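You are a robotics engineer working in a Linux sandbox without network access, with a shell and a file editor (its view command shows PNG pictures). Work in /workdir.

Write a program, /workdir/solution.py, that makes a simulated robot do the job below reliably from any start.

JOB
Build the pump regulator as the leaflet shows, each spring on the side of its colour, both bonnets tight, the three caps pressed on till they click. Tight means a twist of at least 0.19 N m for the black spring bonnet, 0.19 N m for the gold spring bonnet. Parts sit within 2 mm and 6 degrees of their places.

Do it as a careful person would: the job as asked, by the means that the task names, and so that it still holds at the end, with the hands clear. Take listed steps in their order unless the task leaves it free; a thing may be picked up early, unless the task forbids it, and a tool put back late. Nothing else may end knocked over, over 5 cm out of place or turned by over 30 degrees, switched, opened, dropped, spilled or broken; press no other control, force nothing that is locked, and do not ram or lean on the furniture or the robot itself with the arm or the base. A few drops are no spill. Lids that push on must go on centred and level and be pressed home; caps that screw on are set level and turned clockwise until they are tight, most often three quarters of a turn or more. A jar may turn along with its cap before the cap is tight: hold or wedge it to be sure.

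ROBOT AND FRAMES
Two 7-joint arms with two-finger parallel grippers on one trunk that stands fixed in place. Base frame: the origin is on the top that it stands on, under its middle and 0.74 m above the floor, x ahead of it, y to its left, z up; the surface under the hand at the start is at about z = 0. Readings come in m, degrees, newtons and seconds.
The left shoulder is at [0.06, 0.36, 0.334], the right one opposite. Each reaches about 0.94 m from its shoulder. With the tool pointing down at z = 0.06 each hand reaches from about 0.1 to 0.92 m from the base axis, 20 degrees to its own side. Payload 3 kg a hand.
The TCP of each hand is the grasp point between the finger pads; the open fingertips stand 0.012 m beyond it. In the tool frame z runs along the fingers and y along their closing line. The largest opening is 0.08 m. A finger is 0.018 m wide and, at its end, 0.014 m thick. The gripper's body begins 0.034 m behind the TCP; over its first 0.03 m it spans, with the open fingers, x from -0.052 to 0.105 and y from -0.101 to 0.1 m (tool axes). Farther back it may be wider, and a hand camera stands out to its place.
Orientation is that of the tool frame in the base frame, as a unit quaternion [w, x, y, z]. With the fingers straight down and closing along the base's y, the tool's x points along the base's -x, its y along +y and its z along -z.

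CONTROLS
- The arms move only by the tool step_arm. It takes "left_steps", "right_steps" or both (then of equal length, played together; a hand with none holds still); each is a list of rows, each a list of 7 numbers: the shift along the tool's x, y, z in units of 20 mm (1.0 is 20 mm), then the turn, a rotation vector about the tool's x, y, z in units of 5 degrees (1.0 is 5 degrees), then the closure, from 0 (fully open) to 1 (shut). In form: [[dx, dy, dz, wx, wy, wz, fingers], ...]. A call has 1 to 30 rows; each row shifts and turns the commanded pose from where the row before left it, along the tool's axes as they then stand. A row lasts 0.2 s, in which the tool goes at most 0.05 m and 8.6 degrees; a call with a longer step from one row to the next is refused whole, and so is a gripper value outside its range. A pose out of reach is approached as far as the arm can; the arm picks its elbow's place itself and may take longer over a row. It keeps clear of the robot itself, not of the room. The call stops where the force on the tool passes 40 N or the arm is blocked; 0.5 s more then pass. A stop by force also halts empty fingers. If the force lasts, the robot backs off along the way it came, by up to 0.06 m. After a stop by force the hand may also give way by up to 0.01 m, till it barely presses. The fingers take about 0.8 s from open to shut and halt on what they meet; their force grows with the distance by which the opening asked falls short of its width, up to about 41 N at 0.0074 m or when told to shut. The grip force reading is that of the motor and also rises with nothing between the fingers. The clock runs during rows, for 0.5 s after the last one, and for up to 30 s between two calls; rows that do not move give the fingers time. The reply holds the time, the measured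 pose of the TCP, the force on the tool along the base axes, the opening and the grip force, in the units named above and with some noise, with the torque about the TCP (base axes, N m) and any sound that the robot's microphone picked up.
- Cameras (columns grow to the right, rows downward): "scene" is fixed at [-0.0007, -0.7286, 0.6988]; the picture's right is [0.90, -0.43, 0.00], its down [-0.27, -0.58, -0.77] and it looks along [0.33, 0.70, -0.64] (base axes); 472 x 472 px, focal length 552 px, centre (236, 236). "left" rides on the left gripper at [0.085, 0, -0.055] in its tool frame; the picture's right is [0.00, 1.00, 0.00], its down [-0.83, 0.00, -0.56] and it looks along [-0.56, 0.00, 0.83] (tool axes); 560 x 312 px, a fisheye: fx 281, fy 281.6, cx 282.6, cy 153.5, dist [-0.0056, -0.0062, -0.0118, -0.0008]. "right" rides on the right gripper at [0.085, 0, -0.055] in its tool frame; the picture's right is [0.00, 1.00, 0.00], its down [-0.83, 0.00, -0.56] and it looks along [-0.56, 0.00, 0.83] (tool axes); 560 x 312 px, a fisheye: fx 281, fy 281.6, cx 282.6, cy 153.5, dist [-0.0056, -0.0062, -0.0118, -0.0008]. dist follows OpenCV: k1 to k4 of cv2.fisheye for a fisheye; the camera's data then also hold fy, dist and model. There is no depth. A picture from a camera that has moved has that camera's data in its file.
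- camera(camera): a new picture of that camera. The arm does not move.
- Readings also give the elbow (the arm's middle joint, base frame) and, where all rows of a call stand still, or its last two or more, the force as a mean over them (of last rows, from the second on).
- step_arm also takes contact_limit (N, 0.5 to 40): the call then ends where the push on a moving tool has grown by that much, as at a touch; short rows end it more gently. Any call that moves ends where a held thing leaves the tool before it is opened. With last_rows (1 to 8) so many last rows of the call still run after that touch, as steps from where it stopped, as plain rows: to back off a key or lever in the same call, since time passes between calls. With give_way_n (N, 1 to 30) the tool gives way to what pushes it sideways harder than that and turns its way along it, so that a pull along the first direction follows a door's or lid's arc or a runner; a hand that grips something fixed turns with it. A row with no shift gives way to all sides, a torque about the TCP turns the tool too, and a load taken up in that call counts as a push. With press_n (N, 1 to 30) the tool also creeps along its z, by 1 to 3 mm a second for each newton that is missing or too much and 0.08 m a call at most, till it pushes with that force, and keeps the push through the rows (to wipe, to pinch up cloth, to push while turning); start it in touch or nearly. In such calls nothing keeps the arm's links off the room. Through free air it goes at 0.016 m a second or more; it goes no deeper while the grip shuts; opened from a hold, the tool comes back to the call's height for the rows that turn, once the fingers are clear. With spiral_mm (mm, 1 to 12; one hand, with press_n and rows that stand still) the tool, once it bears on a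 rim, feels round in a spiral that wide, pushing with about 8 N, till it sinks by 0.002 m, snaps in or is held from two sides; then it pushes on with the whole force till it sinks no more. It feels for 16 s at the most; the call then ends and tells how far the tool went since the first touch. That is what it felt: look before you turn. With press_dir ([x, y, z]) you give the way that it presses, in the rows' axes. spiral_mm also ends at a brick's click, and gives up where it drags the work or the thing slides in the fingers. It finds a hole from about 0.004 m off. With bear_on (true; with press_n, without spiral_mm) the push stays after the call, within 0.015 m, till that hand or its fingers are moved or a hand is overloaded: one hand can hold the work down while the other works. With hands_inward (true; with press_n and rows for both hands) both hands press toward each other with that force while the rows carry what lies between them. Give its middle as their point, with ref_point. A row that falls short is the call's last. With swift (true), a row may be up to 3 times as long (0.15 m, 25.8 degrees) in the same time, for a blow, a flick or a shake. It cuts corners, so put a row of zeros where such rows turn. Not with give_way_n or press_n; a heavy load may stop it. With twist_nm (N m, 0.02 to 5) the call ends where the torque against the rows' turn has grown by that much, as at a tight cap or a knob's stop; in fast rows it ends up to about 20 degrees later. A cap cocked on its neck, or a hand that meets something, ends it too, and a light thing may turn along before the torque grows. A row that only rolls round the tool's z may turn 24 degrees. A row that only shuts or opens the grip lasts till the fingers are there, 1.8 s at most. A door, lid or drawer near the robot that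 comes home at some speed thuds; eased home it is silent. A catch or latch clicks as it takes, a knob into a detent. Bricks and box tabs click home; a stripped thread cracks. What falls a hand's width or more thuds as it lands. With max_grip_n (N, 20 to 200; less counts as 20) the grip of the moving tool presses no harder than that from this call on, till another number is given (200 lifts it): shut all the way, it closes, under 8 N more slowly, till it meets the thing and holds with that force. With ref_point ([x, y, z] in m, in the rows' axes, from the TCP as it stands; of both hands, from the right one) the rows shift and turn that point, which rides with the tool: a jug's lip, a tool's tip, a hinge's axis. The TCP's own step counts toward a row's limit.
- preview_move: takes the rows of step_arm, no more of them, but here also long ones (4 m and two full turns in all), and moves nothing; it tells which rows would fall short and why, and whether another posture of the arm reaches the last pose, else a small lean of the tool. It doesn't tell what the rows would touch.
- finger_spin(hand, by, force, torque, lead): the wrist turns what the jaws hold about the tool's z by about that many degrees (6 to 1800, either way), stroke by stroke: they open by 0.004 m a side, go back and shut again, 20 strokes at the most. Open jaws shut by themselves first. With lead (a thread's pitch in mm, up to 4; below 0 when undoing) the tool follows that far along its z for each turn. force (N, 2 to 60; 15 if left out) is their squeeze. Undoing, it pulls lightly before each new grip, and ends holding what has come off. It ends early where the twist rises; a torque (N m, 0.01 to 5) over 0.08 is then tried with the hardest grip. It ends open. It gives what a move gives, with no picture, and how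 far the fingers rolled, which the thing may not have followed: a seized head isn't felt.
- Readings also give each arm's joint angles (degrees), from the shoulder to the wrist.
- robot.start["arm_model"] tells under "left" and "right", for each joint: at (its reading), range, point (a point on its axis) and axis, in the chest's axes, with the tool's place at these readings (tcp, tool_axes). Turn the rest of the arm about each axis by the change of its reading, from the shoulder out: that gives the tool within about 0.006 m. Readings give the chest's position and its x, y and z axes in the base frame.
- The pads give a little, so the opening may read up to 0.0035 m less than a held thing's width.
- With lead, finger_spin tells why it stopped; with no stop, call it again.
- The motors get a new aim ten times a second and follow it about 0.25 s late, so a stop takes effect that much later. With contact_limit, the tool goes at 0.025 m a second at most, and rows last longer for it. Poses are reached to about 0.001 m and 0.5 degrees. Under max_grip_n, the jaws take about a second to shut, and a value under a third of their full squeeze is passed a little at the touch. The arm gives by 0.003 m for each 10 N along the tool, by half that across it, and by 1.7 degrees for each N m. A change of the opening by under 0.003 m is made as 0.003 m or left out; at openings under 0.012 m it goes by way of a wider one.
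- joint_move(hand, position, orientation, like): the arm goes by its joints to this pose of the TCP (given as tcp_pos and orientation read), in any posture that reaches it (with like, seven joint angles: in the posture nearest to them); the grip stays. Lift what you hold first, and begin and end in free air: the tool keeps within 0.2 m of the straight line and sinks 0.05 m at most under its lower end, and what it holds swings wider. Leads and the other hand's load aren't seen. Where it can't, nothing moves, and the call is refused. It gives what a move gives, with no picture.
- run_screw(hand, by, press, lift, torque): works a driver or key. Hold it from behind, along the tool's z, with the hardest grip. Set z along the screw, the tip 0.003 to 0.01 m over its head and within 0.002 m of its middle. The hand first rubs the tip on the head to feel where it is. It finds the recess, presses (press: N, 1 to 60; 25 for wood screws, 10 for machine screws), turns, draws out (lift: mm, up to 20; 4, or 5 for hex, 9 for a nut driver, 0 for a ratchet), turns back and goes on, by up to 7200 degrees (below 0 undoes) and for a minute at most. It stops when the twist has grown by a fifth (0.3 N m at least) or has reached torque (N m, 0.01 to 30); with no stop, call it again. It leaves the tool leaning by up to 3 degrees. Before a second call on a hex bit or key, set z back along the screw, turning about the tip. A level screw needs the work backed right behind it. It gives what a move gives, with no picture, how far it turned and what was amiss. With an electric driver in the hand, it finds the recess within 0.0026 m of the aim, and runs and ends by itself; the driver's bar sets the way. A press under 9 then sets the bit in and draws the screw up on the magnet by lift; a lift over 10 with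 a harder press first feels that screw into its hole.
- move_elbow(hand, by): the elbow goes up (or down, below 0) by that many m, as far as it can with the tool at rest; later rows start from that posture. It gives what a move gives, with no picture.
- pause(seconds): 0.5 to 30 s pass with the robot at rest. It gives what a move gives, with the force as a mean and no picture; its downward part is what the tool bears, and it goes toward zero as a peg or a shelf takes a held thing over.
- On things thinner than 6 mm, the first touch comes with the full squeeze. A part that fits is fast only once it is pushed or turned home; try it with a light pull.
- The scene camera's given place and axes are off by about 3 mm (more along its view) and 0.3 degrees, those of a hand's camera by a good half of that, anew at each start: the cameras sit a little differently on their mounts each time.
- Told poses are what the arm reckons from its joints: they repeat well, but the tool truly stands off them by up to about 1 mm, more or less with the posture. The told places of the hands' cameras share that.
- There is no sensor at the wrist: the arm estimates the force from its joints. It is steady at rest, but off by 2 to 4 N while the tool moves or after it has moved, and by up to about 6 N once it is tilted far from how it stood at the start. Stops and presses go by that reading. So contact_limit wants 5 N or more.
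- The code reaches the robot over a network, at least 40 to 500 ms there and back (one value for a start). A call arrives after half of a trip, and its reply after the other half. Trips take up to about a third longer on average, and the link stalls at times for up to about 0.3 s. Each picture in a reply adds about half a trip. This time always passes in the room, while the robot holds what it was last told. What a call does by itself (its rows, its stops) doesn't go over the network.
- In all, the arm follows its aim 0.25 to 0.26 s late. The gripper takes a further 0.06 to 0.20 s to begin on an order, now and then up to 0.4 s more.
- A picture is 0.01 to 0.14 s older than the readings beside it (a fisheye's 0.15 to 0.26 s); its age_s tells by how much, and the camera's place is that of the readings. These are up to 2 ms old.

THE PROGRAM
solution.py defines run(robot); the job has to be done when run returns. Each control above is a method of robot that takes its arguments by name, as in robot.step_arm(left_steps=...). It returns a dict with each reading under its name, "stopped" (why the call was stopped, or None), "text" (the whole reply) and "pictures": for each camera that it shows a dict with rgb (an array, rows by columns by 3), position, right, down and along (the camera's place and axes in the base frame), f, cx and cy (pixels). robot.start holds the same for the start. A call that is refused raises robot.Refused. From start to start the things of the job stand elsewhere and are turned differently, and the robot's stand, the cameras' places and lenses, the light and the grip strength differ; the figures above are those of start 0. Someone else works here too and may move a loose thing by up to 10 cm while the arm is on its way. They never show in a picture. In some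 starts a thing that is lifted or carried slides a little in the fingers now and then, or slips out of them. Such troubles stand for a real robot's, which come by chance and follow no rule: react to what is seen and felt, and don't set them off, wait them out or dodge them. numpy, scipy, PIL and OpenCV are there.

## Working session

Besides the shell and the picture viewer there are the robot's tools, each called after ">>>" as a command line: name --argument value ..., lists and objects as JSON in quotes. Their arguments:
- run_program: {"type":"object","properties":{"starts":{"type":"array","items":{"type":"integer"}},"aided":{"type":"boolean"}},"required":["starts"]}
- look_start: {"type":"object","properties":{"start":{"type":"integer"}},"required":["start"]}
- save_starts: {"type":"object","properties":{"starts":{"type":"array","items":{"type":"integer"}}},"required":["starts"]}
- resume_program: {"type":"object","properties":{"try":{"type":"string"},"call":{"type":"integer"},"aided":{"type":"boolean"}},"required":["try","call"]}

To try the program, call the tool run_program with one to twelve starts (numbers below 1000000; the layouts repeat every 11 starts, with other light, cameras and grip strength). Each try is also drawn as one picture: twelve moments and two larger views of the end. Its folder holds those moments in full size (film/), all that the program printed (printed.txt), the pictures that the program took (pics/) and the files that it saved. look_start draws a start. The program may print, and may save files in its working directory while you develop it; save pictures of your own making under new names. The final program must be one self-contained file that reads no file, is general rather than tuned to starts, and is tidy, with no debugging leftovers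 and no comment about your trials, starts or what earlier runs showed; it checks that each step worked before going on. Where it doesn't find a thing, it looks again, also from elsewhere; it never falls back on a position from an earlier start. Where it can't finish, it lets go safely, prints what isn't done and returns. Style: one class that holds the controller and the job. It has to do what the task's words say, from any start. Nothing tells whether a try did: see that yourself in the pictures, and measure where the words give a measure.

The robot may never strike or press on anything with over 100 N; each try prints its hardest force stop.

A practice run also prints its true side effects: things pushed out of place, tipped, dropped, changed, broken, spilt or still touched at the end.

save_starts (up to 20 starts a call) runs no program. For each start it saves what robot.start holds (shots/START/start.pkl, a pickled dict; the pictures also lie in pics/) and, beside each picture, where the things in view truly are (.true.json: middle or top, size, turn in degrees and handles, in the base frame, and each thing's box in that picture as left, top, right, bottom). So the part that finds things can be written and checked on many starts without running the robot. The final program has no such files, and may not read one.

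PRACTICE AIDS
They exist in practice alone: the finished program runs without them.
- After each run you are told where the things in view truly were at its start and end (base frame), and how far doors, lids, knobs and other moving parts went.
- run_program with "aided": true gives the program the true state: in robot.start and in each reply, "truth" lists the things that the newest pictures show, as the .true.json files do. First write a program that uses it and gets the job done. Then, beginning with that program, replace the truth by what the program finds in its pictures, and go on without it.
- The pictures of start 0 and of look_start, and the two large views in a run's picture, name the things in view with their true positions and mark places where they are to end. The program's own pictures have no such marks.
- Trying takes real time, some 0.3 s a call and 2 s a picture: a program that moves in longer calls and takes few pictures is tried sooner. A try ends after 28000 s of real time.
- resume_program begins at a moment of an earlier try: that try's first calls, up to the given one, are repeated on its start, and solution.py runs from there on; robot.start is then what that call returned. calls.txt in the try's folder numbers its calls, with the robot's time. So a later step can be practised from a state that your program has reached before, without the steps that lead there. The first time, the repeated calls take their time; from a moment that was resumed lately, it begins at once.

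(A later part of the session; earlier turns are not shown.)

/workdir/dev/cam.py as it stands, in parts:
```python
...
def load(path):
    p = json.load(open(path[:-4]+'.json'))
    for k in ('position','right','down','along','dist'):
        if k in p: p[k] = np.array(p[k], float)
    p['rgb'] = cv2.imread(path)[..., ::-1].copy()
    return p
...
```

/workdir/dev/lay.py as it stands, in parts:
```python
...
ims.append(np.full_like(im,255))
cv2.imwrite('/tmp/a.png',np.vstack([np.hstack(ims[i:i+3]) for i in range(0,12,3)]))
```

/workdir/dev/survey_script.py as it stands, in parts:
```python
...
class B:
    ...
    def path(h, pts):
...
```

```bash
cd /workdir; f=$(ls -d runs/*/ | tail -1)log.txt; grep settle $f | head -36 | cut -c7-; sed -n '/===== spring seat/,$p' $f | grep -v 'settle\|preview\|try\|travel\|  down\|lifted\|open \[' | sed 's/np.float64//g; s/stopped in row.*got/TOUCH/' | cut -c1-300
```

```text
settle 0 [ 0.4  0.1 -0.3] 0.27
settle 1 [-0.7 -1.   0.4] 0.23
settle 2 [ 0.1  0.4 -0.7] 0.25
settle 3 [0.  0.5 0.4] 0.25
settle 4 [ 0.2 -0.9 -0.2] 0.23
settle 5 [0.  0.7 0. ] 0.15
settle 0 [ 0.7  0.  -0.4] 0.26
settle 1 [ 0.2 -0.5  0.1] 0.34
settle 2 [-0.4  0.3  0.4] 0.26
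settle 3 [ 0.2 -0.5  0.1] 0.26
settle 4 [ 0.1  0.  -0.2] 0.43
settle 5 [-0.1  0.4 -0.1] 0.36
settle 0 [-1.  -1.3  0.8] 0.53
settle 1 [ 0.5  0.2 -0.5] 0.29
settle 2 [-0.3  0.9  0.5] 0.21
settle 3 [ 0.2 -0.6 -0.2] 0.39
settle 4 [-0.4 -0.1 -0.3] 0.35
settle 5 [0.5 0.2 0.5] 0.39
settle 0 [-0.4  0.4 -0.2] 0.21
settle 1 [-0.5  0.2 -0.2] 0.21
settle 2 [ 0.5 -0.8  0.7] 0.53
settle 3 [ 0.3  1.  -0.4] 0.21
settle 4 [-0.5  0.2 -0.1] 0.21
settle 5 [-0.2 -0.2  0.1] 0.66
settle 0 [-0.7 -0.3 -0.3] 0.36
settle 1 [-0.4  0.1 -0.2] 0.26
settle 2 [ 0.6 -0.5  1.1] 0.26
settle 3 [-0.4  0.3 -0. ] 0.36
settle 4 [-0.4  0.4 -0.3] 0.34
settle 5 [ 0.4 -0.4 -0.1] 0.16
settle 0 [ 0.6  0.3 -0.9] 0.47
settle 1 [-0.8  0.2  0.6] 0.26
settle 2 [ 0.3 -0.5  0.6] 0.36
settle 3 [ 0.8  0.1 -0.7] 0.41
settle 4 [-0.8  0.7  0.1] 0.4
settle 5 [ 0.2 -0.5 -0.3] 0.43
===== spring seat
chosen after 0
   shut [0.1209 0.0847 0.0134] F [ 1.2 -0.6  1.3] T [0.0, 0.03, -0.08] w 0.02 24.5 None t 268.8
      truth spring seat [0.122, 0.086, 0.048] tilt 0 yaw -143.0 [0.041, 0.056]
      truth spring seat [0.344, -0.357, 0.008] tilt 0 yaw 9.0 [0.0, 0.015]
      truth spring seat [0.321, 0.127, 0.12] tilt 0 yaw -34.0 [0.112, 0.127]
      truth spring seat [0.344, -0.357, 0.008] tilt 0 yaw 9.0 [0.0, 0.015]
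  target [0.3203 0.128  0.1014]
   descend [0.3205 0.1289 0.0914] F [-0.4 -0.4 -0.3] T [0.01, -0.05, -0.09] w 0.02 24.3 TOUCH t 297.6
  sunk 10.0
      truth spring seat [0.321, 0.129, 0.086] tilt 0 yaw -34.0 [0.078, 0.093]
      truth spring seat [0.344, -0.357, 0.008] tilt 0 yaw 9.0 [0.0, 0.015]
      truth spring seat [0.32, 0.128, 0.086] tilt 0 yaw -34.0 [0.078, 0.093]
      truth spring seat [0.344, -0.357, 0.008] tilt 0 yaw 9.0 [0.0, 0.015]
===== spring seat
chosen after 0
   shut [ 0.3437 -0.3563  0.0138] F [-0.6 -0.9  0. ] T [0.1, -0.08, -0.04] w 0.02 24.4 None t 340.6
      truth spring seat [0.32, 0.128, 0.086] tilt 0 yaw -34.0 [0.078, 0.093]
      truth spring seat [0.345, -0.356, 0.048] tilt 0 yaw 10.0 [0.04, 0.055]
      truth spring seat [0.32, 0.128, 0.086] tilt 0 yaw -34.0 [0.078, 0.093]
      truth spring seat [0.321, 0.032, 0.121] tilt 0 yaw 10.0 [0.114, 0.129]
  target [0.3197 0.032  0.1018]
   descend [0.3194 0.032  0.0915] F [-0.8  0.6  2.3] T [0.13, -0.18, -0.02] w 0.02 23.4 TOUCH t 363.2
  sunk 10.3
      truth spring seat [0.32, 0.128, 0.086] tilt 0 yaw -34.0 [0.078, 0.093]
      truth spring seat [0.32, 0.032, 0.086] tilt 0 yaw 10.0 [0.078, 0.093]
      truth spring seat [0.32, 0.128, 0.086] tilt 0 yaw -34.0 [0.078, 0.093]
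      truth spring seat [0.32, 0.032, 0.086] tilt 0 yaw 10.0 [0.078, 0.093]
===== red regulator spring
chosen after 0
   shut [ 0.3349 -0.0717  0.0304] F [-0.9  1.1  0. ] T [0.01, -0.06, -0.11] w 0.02 23.7 None t 381.9
      truth red regulator spring [0.335, -0.07, 0.057] tilt 0 yaw -73.0 [0.039, 0.075]
      truth red regulator spring [0.321, 0.128, 0.135] tilt 0 yaw 47.0 [0.117, 0.154]
  target [0.3207 0.128  0.1234]
   descend [0.3209 0.1288 0.1173] F [-0.7  0.3  0.8] T [-0.01, -0.01, -0.03] w 0.02 24.0 TOUCH t 404.5
  sunk 6.1
      truth red regulator spring [0.321, 0.129, 0.105] tilt 0 yaw 47.0 [0.087, 0.123]
      truth red regulator spring [0.32, 0.128, 0.105] tilt 0 yaw 48.0 [0.087, 0.123]
===== green regulator spring
chosen after 0
   shut [0.2791 0.4759 0.0321] F [-0.1 -0.1 -0.9] T [0.01, -0.05, 0.0] w 0.0192 24.0 None t 429.9
      truth green regulator spring [0.279, 0.476, 0.059] tilt 0 yaw -141.0 [0.041, 0.077]
      truth green regulator spring [0.32, 0.032, 0.136] tilt 1 yaw -21.0 [0.118, 0.154]
  target [0.32   0.032  0.1251]
   descend [0.3193 0.0313 0.1192] F [-1.   0.1  0.1] T [0.03, -0.16, 0.04] w 0.0192 24.1 TOUCH t 455.3
  sunk 5.9
      truth green regulator spring [0.319, 0.031, 0.105] tilt 0 yaw -21.0 [0.087, 0.123]
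      truth green regulator spring [0.319, 0.032, 0.105] tilt 0 yaw -21.0 [0.087, 0.123]
===== spring guide
chosen after 0
   shut [0.1918 0.12   0.0245] F [ 0.9 -0.1 -1.3] T [-0.07, 0.19, -0.11] w 0.0198 24.7 None t 497.6
      truth spring guide [0.191, 0.12, 0.051] tilt 0 yaw -51.0 [0.041, 0.062]
      truth spring guide [0.319, 0.128, 0.158] tilt 0 yaw -52.0 [0.148, 0.169]
      truth spring guide [0.38, 0.091, 0.011] tilt 0 yaw 5.0 [0.0, 0.021]
  target [0.3198 0.128  0.1475]
   descend [0.3203 0.1286 0.1353] F [ 0.6 -0.2  1.7] T [0.05, -0.03, -0.05] w 0.0198 23.7 TOUCH t 518.4
  sunk 12.2
      truth spring guide [0.32, 0.128, 0.122] tilt 0 yaw -52.0 [0.111, 0.132]
      truth spring guide [0.32, 0.128, 0.122] tilt 0 yaw -52.0 [0.111, 0.132]
      truth spring guide [0.38, 0.091, 0.011] tilt 0 yaw 5.0 [0.0, 0.021]
===== spring guide
chosen after 0
   shut [0.3831 0.0913 0.0249] F [-0.2 -1.6  1.2] T [0.21, -0.02, -0.11] w 0.0196 24.1 None t 540.3
      truth spring guide [0.32, 0.128, 0.122] tilt 0 yaw -52.0 [0.111, 0.132]
      truth spring guide [0.381, 0.09, 0.05] tilt 1 yaw 5.0 [0.039, 0.061]
      truth spring guide [0.32, 0.128, 0.122] tilt 0 yaw -52.0 [0.111, 0.132]
      truth spring guide [0.319, 0.032, 0.159] tilt 1 yaw 5.0 [0.148, 0.17]
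  target [0.3232 0.032  0.1479]
   descend [0.3234 0.0329 0.1352] F [-0.7 -0.3  0.6] T [-0.05, 0.0, -0.06] w 0.0196 24.1 TOUCH t 558.0
  sunk 12.7
      truth spring guide [0.32, 0.128, 0.122] tilt 0 yaw -52.0 [0.111, 0.132]
      truth spring guide [0.32, 0.032, 0.121] tilt 0 yaw 5.0 [0.111, 0.132]
      truth spring guide [0.32, 0.128, 0.122] tilt 0 yaw -52.0 [0.111, 0.132]
      truth spring guide [0.32, 0.032, 0.122] tilt 0 yaw 5.0 [0.111, 0.132]
===== black spring bonnet
chosen after 0
   shut [ 0.3919 -0.0494  0.0225] F [1.  1.5 0.9] T [-0.2, 0.05, -0.07] w 0.0326 24.6 None t 581.8
      truth black spring bonnet [0.389, -0.034, 0.058] tilt 89 yaw -70.0 [0.04, 0.076]
chosen after 0
      truth black spring bonnet [0.365, -0.101, 0.052] tilt 179 yaw -38.0 [0.009, 0.094]
   set down [ 0.3699 -0.1029  0.0581] F [-0.8 -0.1  1.3] T [-0.04, -0.02, -0.21] w 0.0326 24.2 TOUCH t 599.4
[ 0.3697 -0.1029  0.0576]
      truth black spring bonnet [0.366, -0.101, 0.042] tilt 180 yaw -39.0 [0.0, 0.084]
chosen after 0
   shut [ 0.366  -0.1013  0.0832] F [-0.5  1.   0.1] T [-0.1, 0.06, -0.09] w 0.0326 24.1 None t 625.8
      truth black spring bonnet [0.366, -0.1, 0.082] tilt 179 yaw -39.0 [0.04, 0.124]
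chosen after 0
      truth black spring bonnet [0.464, -0.176, 0.029] tilt 94 yaw 36.0 [0.001, 0.056]
   set down [ 0.4859 -0.2107  0.021 ] F [-0.1  0.3 -2.1] T [-0.05, -0.04, -0.03] w 0.0326 23.7 TOUCH t 642.0
[ 0.4856 -0.2106  0.0221]
      truth black spring bonnet [0.458, -0.18, 0.017] tilt 89 yaw 28.0 [-0.004, 0.038]
chosen after 0
   shut [ 0.4715 -0.1725  0.017 ] F [ 1.   1.4 -0.3] T [-0.06, 0.09, -0.06] w 0.0 18.8 None t 666.1
      truth black spring bonnet [0.445, -0.188, 0.017] tilt 89 yaw -147.0 [-0.008, 0.042]
chosen after 0
      truth black spring bonnet [0.446, -0.183, 0.017] tilt 89 yaw 5.0 [-0.004, 0.038]
   set down [ 0.4839 -0.1996  0.0148] F [-0.6  0.7  2. ] T [-0.12, -0.03, -0.05] w 0.0 19.0 TOUCH t 681.7
[ 0.4836 -0.1997  0.0176]
      truth black spring bonnet [0.442, -0.183, 0.018] tilt 89 yaw -23.0 [-0.002, 0.037]
chosen after 0
MOVED
chosen after 0
MOVED
chosen after 0
   shut [ 0.47   -0.1898  0.0381] F [-1.4 -1.3 -1. ] T [-0.01, 0.05, -0.26] w 0.0 19.0 None t 720.1
      truth black spring bonnet [0.447, -0.184, 0.017] tilt 89 yaw -13.0 [-0.008, 0.042]
chosen after 0
      truth black spring bonnet [0.447, -0.184, 0.017] tilt 89 yaw -13.0 [-0.008, 0.042]
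   set down [ 0.474  -0.194   0.0612] F [ 0.8 -1.3  0.3] T [0.02, 0.14, -0.05] w 0.0 19.2 None t 736.6
[ 0.474  -0.1938  0.0661]
      truth black spring bonnet [0.447, -0.184, 0.017] tilt 89 yaw -13.0 [-0.008, 0.042]
chosen after 0
   shut [ 0.4617 -0.188   0.0231] F [-0.1 -0.2  1.1] T [-0.07, -0.15, -0.09] w 0.0 19.1 None t 762.9
      truth black spring bonnet [0.427, -0.18, 0.018] tilt 89 yaw 178.0 [-0.003, 0.038]
chosen after 0
      truth black spring bonnet [0.427, -0.18, 0.018] tilt 89 yaw 178.0 [-0.003, 0.038]
   set down [ 0.4897 -0.2018  0.0201] F [ 0.4 -0.5  0.3] T [0.02, 0.06, -0.17] w 0.0 19.0 None t 775.6
[ 0.4896 -0.2017  0.0234]
      truth black spring bonnet [0.427, -0.18, 0.018] tilt 89 yaw 178.0 [-0.003, 0.038]
chosen after 0
MOVED
chosen after 0
   shut [ 0.4061 -0.1831  0.0362] F [-2.2 -1.4 -0.8] T [0.02, -0.41, 0.2] w 0.0 17.4 None t 834.4
      truth black spring bonnet [0.431, -0.182, 0.017] tilt 89 yaw 170.0 [-0.008, 0.042]
chosen after 0
      truth black spring bonnet [0.431, -0.182, 0.017] tilt 89 yaw 170.0 [-0.008, 0.042]
   set down [ 0.3714 -0.1063  0.0624] F [-1.3 -0.3 -1.2] T [0.05, -0.35, 0.22] w 0.0 17.5 None t 847.1
[ 0.3718 -0.1065  0.066 ]
      truth black spring bonnet [0.431, -0.182, 0.017] tilt 89 yaw 170.0 [-0.008, 0.042]
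chosen after 0
   shut [ 0.39   -0.1004  0.0617] F [-1.1  0.1 -1.9] T [0.0, -0.05, 0.07] w 0.0 18.5 None t 875.5
      truth black spring bonnet [0.431, -0.182, 0.017] tilt 89 yaw 170.0 [-0.008, 0.042]
chosen after 0
      truth black spring bonnet [0.431, -0.182, 0.017] tilt 89 yaw 170.0 [-0.008, 0.042]
   set down [ 0.3903 -0.0974  0.0611] F [-0.8 -0.3  0. ] T [-0.01, 0.03, -0.01] w 0.0 18.6 None t 887.8
[ 0.3895 -0.097   0.0651]
      truth black spring bonnet [0.431, -0.182, 0.017] tilt 89 yaw 170.0 [-0.008, 0.042]
chosen after 0
   shut [ 0.3905 -0.1015  0.0611] F [-1.2 -0.2  0. ] T [0.02, -0.12, 0.01] w 0.0 18.2 None t 909.1
      truth black spring bonnet [0.431, -0.182, 0.017] tilt 89 yaw 170.0 [-0.008, 0.042]
chosen after 0
      truth black spring bonnet [0.431, -0.182, 0.017] tilt 89 yaw 170.0 [-0.008, 0.042]
   set down [ 0.3907 -0.0975  0.0608] F [-1.  -0.7  0.5] T [0.11, -0.09, -0.06] w 0.0 18.7 None t 921.4
[ 0.3897 -0.0971  0.0651]
      truth black spring bonnet [0.431, -0.182, 0.017] tilt 89 yaw 170.0 [-0.008, 0.042]
chosen after 0
   shut [ 0.3912 -0.1015  0.0615] F [-0.8  1.  -1.4] T [-0.13, -0.09, -0.08] w 0.0 18.3 None t 942.7
      truth black spring bonnet [0.431, -0.182, 0.017] tilt 89 yaw 170.0 [-0.008, 0.042]
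chosen after 0
      truth black spring bonnet [0.431, -0.182, 0.017] tilt 89 yaw 170.0 [-0.008, 0.042]
   set down [ 0.3902 -0.0973  0.0618] F [-1.2 -0.5 -0.5] T [0.13, -0.16, -0.06] w 0.0 18.7 None t 954.5
[ 0.3901 -0.097   0.0657]
      truth black spring bonnet [0.431, -0.182, 0.017] tilt 89 yaw 170.0 [-0.008, 0.042]
chosen after 0
   shut [ 0.3906 -0.1002  0.0614] F [-1.5  0.3 -1.8] T [0.0, -0.13, -0.03] w 0.0 17.8 None t 975.6
      truth black spring bonnet [0.431, -0.182, 0.017] tilt 89 yaw 170.0 [-0.008, 0.042]
chosen after 0
      truth black spring bonnet [0.431, -0.182, 0.017] tilt 89 yaw 170.0 [-0.008, 0.042]
   set down [ 0.3903 -0.0968  0.0612] F [-0.9  0.  -0.5] T [0.03, -0.05, 0.01] w 0.0 18.2 None t 987.4
[ 0.3906 -0.0972  0.0654]
      truth black spring bonnet [0.431, -0.182, 0.017] tilt 89 yaw 170.0 [-0.008, 0.042]
chosen after 0
   shut [ 0.3895 -0.1006  0.061 ] F [-0.4 -0.1 -1.5] T [0.08, -0.02, -0.01] w 0.0 18.0 None t 1008.9
      truth black spring bonnet [0.431, -0.182, 0.017] tilt 89 yaw 170.0 [-0.008, 0.042]
chosen after 0
      truth black spring bonnet [0.431, -0.182, 0.017] tilt 89 yaw 170.0 [-0.008, 0.042]
   set down [ 0.3897 -0.097   0.0607] F [-2.3  0.  -0.5] T [0.0, -0.18, 0.05] w 0.0 17.9 None t 1020.9
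[ 0.3898 -0.0972  0.0651]
      truth black spring bonnet [0.431, -0.182, 0.017] tilt 89 yaw 170.0 [-0.008, 0.042]
chosen after 0
   shut [ 0.3895 -0.1008  0.0606] F [-0.9  0.2 -0.4] T [0.12, -0.11, 0.15] w 0.0 17.3 None t 1041.9
      truth black spring bonnet [0.431, -0.182, 0.017] tilt 89 yaw 170.0 [-0.008, 0.042]
chosen after 0
      truth black spring bonnet [0.431, -0.182, 0.017] tilt 89 yaw 170.0 [-0.008, 0.042]
   set down [ 0.3896 -0.0972  0.0595] F [-1.   0.3 -0.4] T [0.14, -0.04, -0.02] w 0.0 17.6 None t 1052.0
[ 0.3896 -0.0973  0.0648]
      truth black spring bonnet [0.431, -0.182, 0.017] tilt 89 yaw 170.0 [-0.008, 0.042]
chosen after 0
   shut [ 0.3894 -0.0998  0.06  ] F [-1.  -0.7 -2.3] T [0.12, -0.04, -0.01] w 0.0 18.5 None t 1073.1
      truth black spring bonnet [0.431, -0.182, 0.017] tilt 89 yaw 170.0 [-0.008, 0.042]
chosen after 0
      truth black spring bonnet [0.431, -0.182, 0.017] tilt 89 yaw 170.0 [-0.008, 0.042]
   set down [ 0.3894 -0.0976  0.0607] F [-1.6 -1.4  0.2] T [0.16, -0.2, 0.08] w 0.0 19.1 None t 1085.0
[ 0.3895 -0.0973  0.0648]
      truth black spring bonnet [0.431, -0.182, 0.017] tilt 89 yaw 170.0 [-0.008, 0.042]
chosen after 0
   shut [ 0.3896 -0.1006  0.0608] F [-2.1 -0.4 -1.6] T [0.02, -0.25, -0.03] w 0.0 18.8 None t 1106.0
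      truth black spring bonnet [0.431, -0.182, 0.017] tilt 89 yaw 170.0 [-0.008, 0.042]
      truth black spring bonnet [0.431, -0.182, 0.017] tilt 89 yaw 170.0 [-0.008, 0.042]
  target [0.3198 0.128  0.1959]
   descend [0.32   0.1282 0.1444] F [-0.4 -0.5 -1.1] T [0.11, 0.03, 0.0] w 0.0 18.4 TOUCH t 1131.3
  sunk 51.5
      truth black spring bonnet [0.431, -0.182, 0.017] tilt 89 yaw 170.0 [-0.008, 0.042]
   spin [0.32   0.1281 0.1444] F [-0.3 -0.5 -1.4] T [0.09, 0.01, 0.0] w 0.0 17.8 the jaws are shut, and hold nothing t 1133.8
   SAY ['stops so far: 14, the hardest at 58 N', 'fingers rolled: 0.0', 'strokes: 0', 'stopped: the jaws are shut, and hold nothing']
      truth black spring bonnet [0.431, -0.182, 0.017] tilt 89 yaw 170.0 [-0.008, 0.042]
   spin [0.32   0.1281 0.1444] F [-0.4 -0.5 -1.4] T [0.1, 0.03, -0.02] w 0.0 18.3 the jaws are shut, and hold nothing t 1136.2
   SAY ['stops so far: 14, the hardest at 58 N', 'fingers rolled: 0.0', 'strokes: 0', 'stopped: the jaws are shut, and hold nothing']
      truth black spring bonnet [0.431, -0.182, 0.017] tilt 89 yaw 170.0 [-0.008, 0.042]
   spin [0.32   0.1281 0.1444] F [-0.4 -0.6 -1.4] T [0.11, 0.02, -0.02] w 0.0 18.1 the jaws are shut, and hold nothing t 1138.7
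   SAY ['stops so far: 14, the hardest at 58 N', 'fingers rolled: 0.0', 'strokes: 0', 'stopped: the jaws are shut, and hold nothing']
      truth black spring bonnet [0.431, -0.182, 0.017] tilt 89 yaw 170.0 [-0.008, 0.042]
   spin [0.32   0.1281 0.1444] F [-0.4 -0.5 -1.4] T [0.11, 0.02, -0.02] w 0.0 18.4 the jaws are shut, and hold nothing t 1141.2
   SAY ['stops so far: 14, the hardest at 58 N', 'fingers rolled: 0.0', 'strokes: 0', 'stopped: the jaws are shut, and hold nothing']
      truth black spring bonnet [0.431, -0.182, 0.017] tilt 89 yaw 170.0 [-0.008, 0.042]
      truth black spring bonnet [0.431, -0.182, 0.017] tilt 89 yaw 170.0 [-0.008, 0.042]
===== gold spring bonnet
chosen after 10
   shut [0.3726 0.4171 0.0187] F [-1.5 -0.6 -1.8] T [0.1, -0.22, 0.28] w 0.0388 23.8 None t 1169.6
      truth gold spring bonnet [0.358, 0.425, 0.059] tilt 89 yaw 150.0 [0.039, 0.08]
chosen after 0
      truth gold spring bonnet [0.39, 0.4, 0.052] tilt 178 yaw 60.0 [0.009, 0.095]
   set down [0.3899 0.4002 0.0259] F [-0.4 -0.6 -4.2] T [0.16, -0.03, -0.01] w 0.0388 24.1 TOUCH t 1186.0
[0.3899 0.3998 0.0254]
      truth gold spring bonnet [0.39, 0.402, 0.042] tilt 180 yaw 61.0 [0.0, 0.084]
chosen after 0
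   shut [0.3898 0.4025 0.0824] F [-0.9 -0.6  0.5] T [0.12, 0.23, -0.01] w 0.0368 24.0 None t 1208.7
      truth gold spring bonnet [0.39, 0.402, 0.083] tilt 180 yaw 60.0 [0.04, 0.125]
chosen after 0
      truth gold spring bonnet [0.39, 0.4, 0.026] tilt 102 yaw -35.0 [-0.008, 0.059]
   set down [0.4102 0.4347 0.0313] F [-0.9  0.  -4.6] T [0.26, -0.17, 0.1] w 0.0366 23.8 TOUCH t 1224.0
[0.4101 0.435  0.0232]
      truth gold spring bonnet [0.394, 0.407, 0.02] tilt 89 yaw -30.0 [-0.007, 0.046]
chosen after 0
   shut [0.4072 0.3994 0.0195] F [-1.1 -0.1  0.3] T [-0.04, 0.24, -0.07] w 0.0278 24.4 None t 1250.5
      truth gold spring bonnet [0.352, 0.433, 0.02] tilt 89 yaw -179.0 [-0.009, 0.048]
chosen after 0
      truth gold spring bonnet [0.331, 0.432, 0.02] tilt 89 yaw -179.0 [-0.005, 0.044]
   set down [0.4328 0.4141 0.0157] F [-1.9 -0.4 -0.6] T [0.11, -0.24, 0.05] w 0.0 19.0 None t 1264.0
[0.4321 0.4137 0.02  ]
      truth gold spring bonnet [0.331, 0.432, 0.02] tilt 89 yaw -179.0 [-0.005, 0.044]
chosen after 7
MOVED
chosen after 8
   shut [0.3245 0.4314 0.034 ] F [ 0.3 -0.6 -0.1] T [0.14, -0.07, -0.11] w 0.0538 1.4 stopped in row 1 (right hand): the force on the tool passed its limit at 42 N (the readings are from after the stop); the commanded pose is now the measured one t 1313.9
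      truth gold spring bonnet [0.397, 0.444, 0.02] tilt 89 yaw -3.0 [-0.005, 0.044]
chosen after 15
      truth gold spring bonnet [0.397, 0.444, 0.02] tilt 89 yaw -3.0 [-0.005, 0.044]
   set down [0.2764 0.4383 0.0611] F [-0.5 -0.6 -0.3] T [0.04, 0.07, -0.38] w 0.0 18.5 None t 1334.3
[0.2761 0.4385 0.0637]
      truth gold spring bonnet [0.397, 0.444, 0.02] tilt 89 yaw -3.0 [-0.005, 0.044]
chosen after 0
   shut [0.4119 0.4425 0.0181] F [-1.5  1.2 -0.6] T [0.0, 0.07, 0.01] w 0.0 19.1 None t 1373.2
      truth gold spring bonnet [0.317, 0.44, 0.02] tilt 89 yaw -176.0 [-0.009, 0.048]
chosen after 0
      truth gold spring bonnet [0.317, 0.44, 0.02] tilt 89 yaw -176.0 [-0.009, 0.048]
   set down [0.4883 0.4733 0.0151] F [-0.4 -0.5  0.8] T [0.21, 0.0, 0.0] w 0.0 18.5 TOUCH t 1386.7
[0.4883 0.4733 0.0175]
      truth gold spring bonnet [0.317, 0.44, 0.02] tilt 89 yaw -176.0 [-0.009, 0.048]
chosen after 16
   shut [0.3339 0.4388 0.0283] F [ 1.8 -0.3  0.8] T [0.15, 0.14, -0.06] w 0.0 19.4 None t 1436.0
      truth gold spring bonnet [0.295, 0.455, 0.02] tilt 89 yaw -149.0 [-0.007, 0.046]
chosen after 4
      truth gold spring bonnet [0.295, 0.455, 0.02] tilt 89 yaw -149.0 [-0.007, 0.046]
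   set down [0.3237 0.3454 0.0207] F [ 0.6 -0.2  0.5] T [-0.01, 0.02, -0.04] w 0.0 18.7 None t 1451.6
[0.3241 0.3459 0.0248]
      truth gold spring bonnet [0.295, 0.455, 0.02] tilt 89 yaw -149.0 [-0.007, 0.046]
chosen after 0
   shut [0.3142 0.349  0.0605] F [ 0.6 -0.8  0.8] T [0.07, 0.0, -0.12] w 0.0 16.8 None t 1476.4
      truth gold spring bonnet [0.295, 0.455, 0.02] tilt 89 yaw -149.0 [-0.007, 0.046]
      truth gold spring bonnet [0.295, 0.455, 0.02] tilt 89 yaw -149.0 [-0.007, 0.046]
  target [0.32   0.032  0.1962]
   descend [0.32   0.033  0.1442] F [-0.1  0.2  0.6] T [0.0, -0.08, -0.1] w 0.0 17.2 TOUCH t 1502.8
  sunk 52.0
      truth gold spring bonnet [0.295, 0.455, 0.02] tilt 89 yaw -149.0 [-0.007, 0.046]
   spin [0.3192 0.0325 0.1442] F [ 0.4 -0.3  0.8] T [0.07, -0.03, 0.0] w 0.0 16.6 the jaws are shut, and hold nothing t 1505.2
   SAY ['stops so far: 26, the hardest at 68 N', 'fingers rolled: 0.0', 'strokes: 0', 'stopped: the jaws are shut, and hold nothing']
      truth gold spring bonnet [0.295, 0.455, 0.02] tilt 89 yaw -149.0 [-0.007, 0.046]
   spin [0.3192 0.0325 0.1442] F [ 0.4 -0.2  0.8] T [0.07, -0.04, 0.0] w 0.0 16.6 the jaws are shut, and hold nothing t 1507.7
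   SAY ['stops so far: 26, the hardest at 68 N', 'fingers rolled: 0.0', 'strokes: 0', 'stopped: the jaws are shut, and hold nothing']
      truth gold spring bonnet [0.295, 0.455, 0.02] tilt 89 yaw -149.0 [-0.007, 0.046]
   spin [0.3192 0.0325 0.1442] F [ 0.4 -0.2  0.9] T [0.06, -0.04, 0.0] w 0.0 17.2 the jaws are shut, and hold nothing t 1510.2
   SAY ['stops so far: 26, the hardest at 68 N', 'fingers rolled: 0.0', 'strokes: 0', 'stopped: the jaws are shut, and hold nothing']
      truth gold spring bonnet [0.295, 0.455, 0.02] tilt 89 yaw -149.0 [-0.007, 0.046]
   spin [0.3192 0.0325 0.1442] F [ 0.4 -0.2  0.8] T [0.06, -0.04, 0.01] w 0.0 16.8 the jaws are shut, and hold nothing t 1512.7
   SAY ['stops so far: 26, the hardest at 68 N', 'fingers rolled: 0.0', 'strokes: 0', 'stopped: the jaws are shut, and hold nothing']
      truth gold spring bonnet [0.295, 0.455, 0.02] tilt 89 yaw -149.0 [-0.007, 0.046]
      truth gold spring bonnet [0.295, 0.455, 0.02] tilt 89 yaw -149.0 [-0.007, 0.046]
===== red tamper cap
chosen after 8
   shut [0.11   0.2069 0.0184] F [-0.8 -0.9  0.4] T [0.01, -0.01, -0.18] w 0.02 23.9 None t 1538.0
      truth red tamper cap [0.111, 0.207, 0.049] tilt 0 yaw -79.0 [0.04, 0.058]
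      truth red tamper cap [0.32, 0.127, 0.186] tilt 0 yaw -159.0 [0.177, 0.195]
  target [0.3199 0.128  0.1704]
   descend [0.3196 0.1275 0.1572] F [0.  0.5 1.7] T [-0.02, -0.07, -0.03] w 0.02 23.4 None t 1559.5
  sunk 13.2
      truth red tamper cap [0.32, 0.127, 0.148] tilt 0 yaw -159.0 [0.139, 0.157]
   press [0.3224 0.1291 0.1499] F [-0.1 -2.1 14.7] T [0.01, 0.09, -0.15] w 0.02 24.2 None t 1562.0
   SAY ['stops so far: 26, the hardest at 68 N']
   press [0.3243 0.13   0.1435] F [-1.  -3.6 26.9] T [-0.12, 0.1, 0.03] w 0.0204 24.4 None t 1564.4
   SAY ['stops so far: 26, the hardest at 68 N']
      truth red tamper cap [0.323, 0.128, 0.141] tilt 0 yaw -160.0 [0.132, 0.15]
===== green tamper cap
chosen after 0
   shut [ 0.3745 -0.1626  0.0167] F [ 0.3 -1.1 -0.1] T [0.1, 0.1, 0.03] w 0.0236 24.3 None t 1588.3
      truth green tamper cap [0.375, -0.163, 0.049] tilt 1 yaw 1.0 [0.04, 0.058]
      truth green tamper cap [0.32, 0.032, 0.186] tilt 1 yaw 31.0 [0.177, 0.195]
  target [0.3194 0.032  0.1687]
   descend [0.3192 0.0319 0.1555] F [0.9 0.6 0. ] T [-0.08, 0.01, 0.06] w 0.0236 23.3 None t 1607.3
  sunk 13.2
      truth green tamper cap [0.32, 0.032, 0.148] tilt 1 yaw 31.0 [0.139, 0.157]
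   press [0.3204 0.0344 0.1483] F [ 1.1 -0.4 14.4] T [0.12, 0.02, -0.09] w 0.0236 24.2 None t 1610.0
   SAY ['stops so far: 26, the hardest at 68 N']
   press [0.3209 0.0356 0.1433] F [ 0.5 -1.2 28.9] T [-0.22, 0.18, 0.04] w 0.024 24.4 None t 1612.3
   SAY ['stops so far: 26, the hardest at 68 N']
      truth green tamper cap [0.414, 0.053, 0.013] tilt 97 yaw 18.0 [-0.003, 0.029]
```

```bash
cd /workdir; ls runs/014_start10/*.pkl | sed 's/.*\///; s/.pkl//' | sed -n '9,110p' | tr '\n' ' '; cat > dev/pm.py <<'E'
import cv2,numpy as np,glob,sys,os,pickle
# usage: pm.py cols scale crop(0/1) dir numbers...
cols=int(sys.argv[1]); sc=float(sys.argv[2]); crop=int(sys.argv[3]); d=sys.argv[4]
ims=[]
for n in sys.argv[5:]:
    f=glob.glob(f'{d}/s{int(n):03d}_*.pkl')[0]; p=pickle.load(open(f,'rb'))
    im=np.asarray(p['pic']['rgb'])[...,::-1]
    if p['hand']!='scene': im=cv2.rotate(im,cv2.ROTATE_180)
    if crop: im=im[:260,150:410]
    im=cv2.resize(im,None,fx=sc,fy=sc,interpolation=cv2.INTER_CUBIC)
    cv2.putText(im,os.path.basename(f)[:-4][:26],(4,im.shape[0]-6),0,0.45,(255,0,255),1)
    ims.append(im)
H=max(i.shape[0] for i in ims); W=max(i.shape[1] for i in ims)
out=np.zeros(((len(ims)+cols-1)//cols*H,cols*W,3),np.uint8)
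for k,im in enumerate(ims): out[k//cols*H:k//cols*H+im.shape[0],k%cols*W:k%cols*W+im.shape[1]]=im
cv2.imwrite('/tmp/a.png',out)
E
python3 dev/pm.py 6 1.05 1 runs/014_start10 10 11 12 13 14 16 18 19 20 21 22 24 26 27 28 29 30 32 42 43 44 45 46 48
```

```text
s009_hover_damping_jet s010_near_damping_jet s011_at_damping_jet s012_held_damping_jet s013_over_damping_jet s014_close_damping_jet s015_in_damping_jet s016_after_damping_jet s017_hover_jet_cap s018_near_jet_cap s019_at_jet_cap s020_held_jet_cap s021_over_jet_cap s022_close_jet_cap s023_in_jet_cap s024_after_jet_cap s025_hover_pressure_spool s026_near_pressure_spool s027_at_pressure_spool s028_held_pressure_spool s029_over_pressure_spool s030_close_pressure_spool s031_in_pressure_spool s032_after_pressure_spool s033_hover_flow_spool s034_near_flow_spool s035_at_flow_spool s036_held_flow_spool s037_over_flow_spool s038_close_flow_spool s039_in_flow_spool s040_after_flow_spool s041_hover_spring_seat s042_near_spring_seat s043_at_spring_seat s044_held_spring_seat s045_over_spring_seat s046_close_spring_seat s047_in_spring_seat s048_after_spring_seat s049_hover_spring_seat s050_near_spring_seat s051_at_spring_seat s052_held_spring_seat s053_over_spring_seat s054_close_spring_seat s055_in_spring_seat s056_after_spring_seat s057_hover_red_regulator_spring s058_near_red_regulator_spring s059_at_red_regulator_spring s060_held_red_regulator_spring s061_over_red_regulator_spring s062_close_red_regulator_spring s063_in_red_regulator_spring s064_after_red_regulator_spring s065_hover_green_regulator_spring s066_near_green_regulator_spring s067_at_green_regulator_spring s068_held_green_regulator_spring s069_over_green_regulator_spring s070_close_green_regulator_spring s071_in_green_regulator_spring s072_after_green_regulator_spring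 s073_hover_spring_guide s074_near_spring_guide s075_at_spring_guide s076_held_spring_guide s077_over_spring_guide s078_close_spring_guide s079_in_spring_guide s080_after_spring_guide s081_hover_spring_guide s082_near_spring_guide s083_at_spring_guide s084_held_spring_guide s085_over_spring_guide s086_close_spring_guide s087_in_spring_guide s088_after_spring_guide s089_hover_black_spring_bonnet s090_near_black_spring_bonnet s091_at_black_spring_bonnet s092_held_black_spring_bonnet s093_stage_black_spring_bonnet s094_staged_black_spring_bonnet s095_hover_black_spring_bonnet s096_near_black_spring_bonnet s097_at_black_spring_bonnet s098_held_black_spring_bonnet s099_stage_black_spring_bonnet s100_staged_black_spring_bonnet s101_hover_black_spring_bonnet s102_near_black_spring_bonnet s103_at_black_spring_bonnet s104_held_black_spring_bonnet s105_stage_black_spring_bonnet s106_staged_black_spring_bonnet s107_hover_black_spring_bonnet s108_near_black_spring_bonnet s109_hover_black_spring_bonnet s110_hover_black_spring_bonnet 
```

View /tmp/a.png

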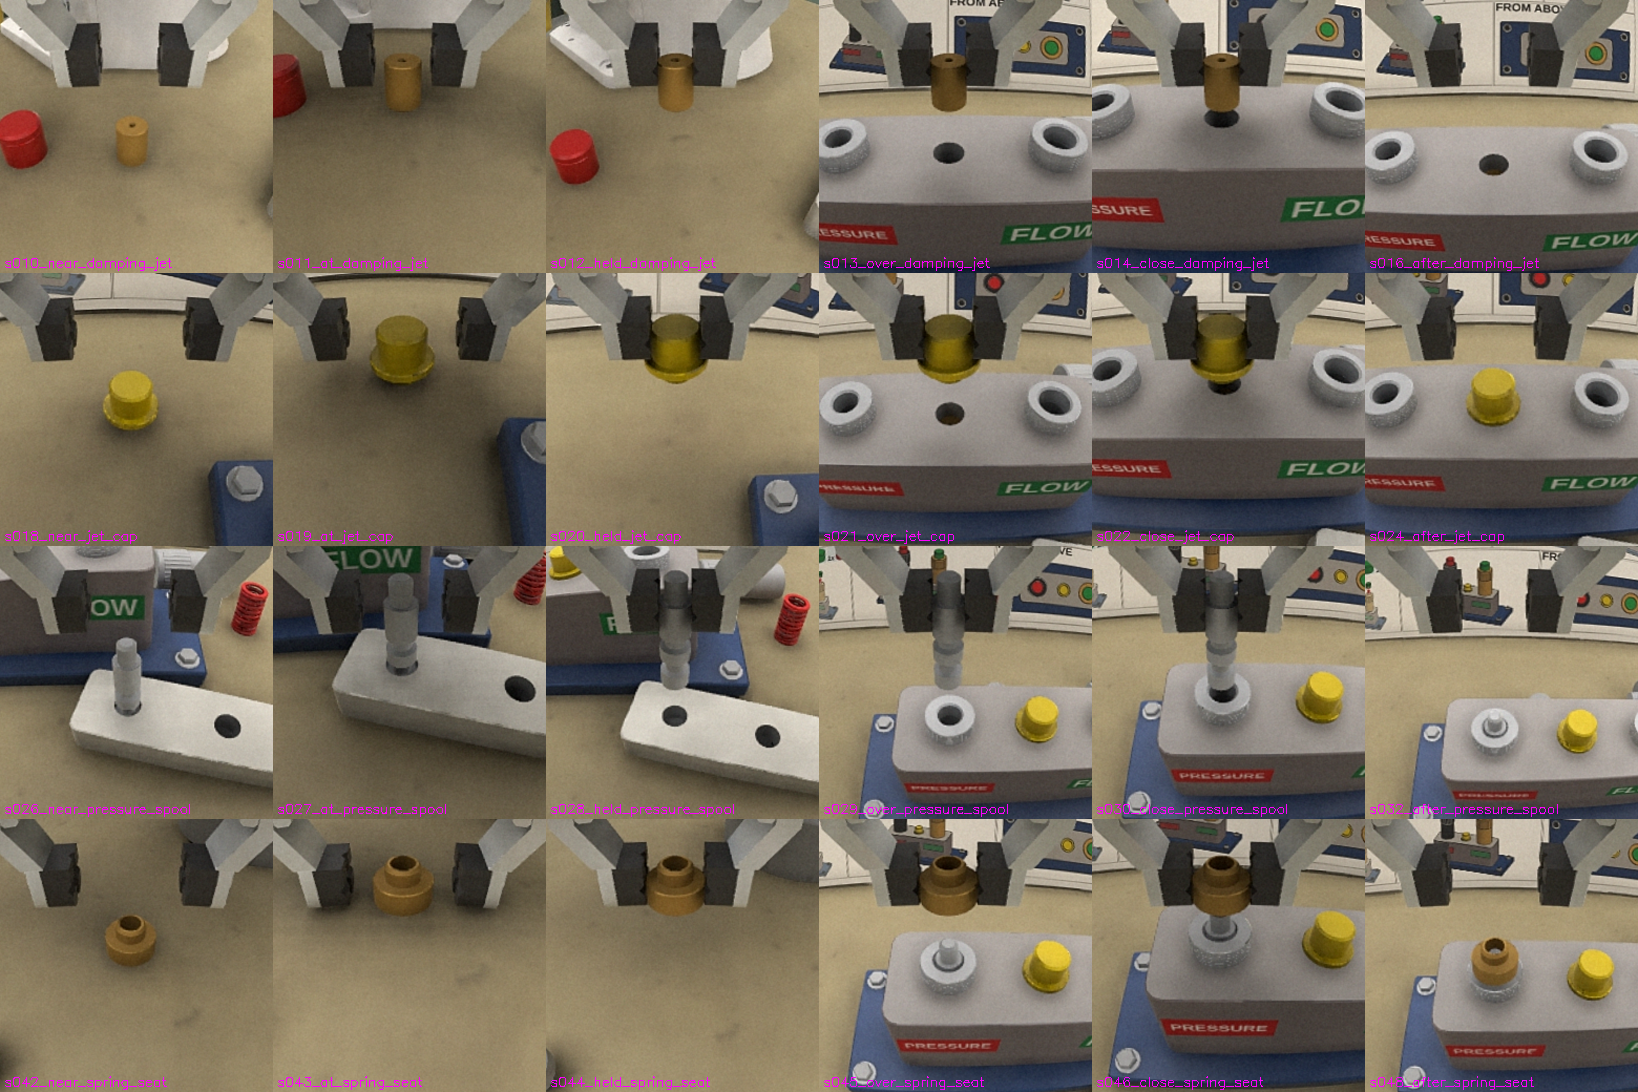

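```bash
cd /workdir; ls runs/014_start10/*.pkl | sed 's/.*\///; s/.pkl//' | grep 'gold\|tamper' | sed -n '1,12p;/tamper/p' | sort -u | cut -c1-16 | tr '\n' ' '; grep -n "" runs/014_start10/calls.txt | awk '$2>556 && $2<575' | tr '\n' ';'; G=$(ls runs/014_start10/*.pkl | sed 's/.*\/s//' | grep gold | head -10 | cut -c1-3 | tr '\n' ' '); set -- $G; R=$(ls runs/014_start10/*.pkl | sed 's/.*\/s//' | grep 'near_red_t\|held_red_t\|near_green_t' | cut -c1-3 | tr '\n' ' '); python3 dev/pm.py 6 1.05 1 runs/014_start10 58 59 60 61 62 64 74 75 76 77 78 80 89 90 91 92 93 96 $1 $3 $8 $R
```

```text
s184_hover_gold_ s185_near_gold_s s186_at_gold_spr s187_held_gold_s s188_stage_gold_ s189_staged_gold s190_hover_gold_ s191_near_gold_s s192_at_gold_spr s193_held_gold_s s194_stage_gold_ s195_staged_gold s234_hover_red_t s235_near_red_ta s236_at_red_tamp s237_held_red_ta s238_over_red_ta s239_close_red_t s240_in_red_tamp s241_after_red_t s242_hover_green s243_near_green_ s244_at_green_ta s245_held_green_ s246_over_green_ s247_close_green s248_in_green_ta s249_after_green 449:449 558.0 s step_arm;450:450 558.2 s camera;451:451 559.4 s step_arm;452:452 561.1 s step_arm;453:453 561.3 s camera;454:454 561.8 s preview_move;455:455 565.7 s step_arm;456:456 565.9 s camera;457:457 567.0 s step_arm;458:458 567.9 s step_arm;459:459 568.8 s step_arm;460:460 569.8 s step_arm;461:461 570.6 s step_arm;462:462 571.5 s step_arm;463:463 572.5 s step_arm;464:464 572.6 s camera;465:465 574.6 s step_arm;
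```

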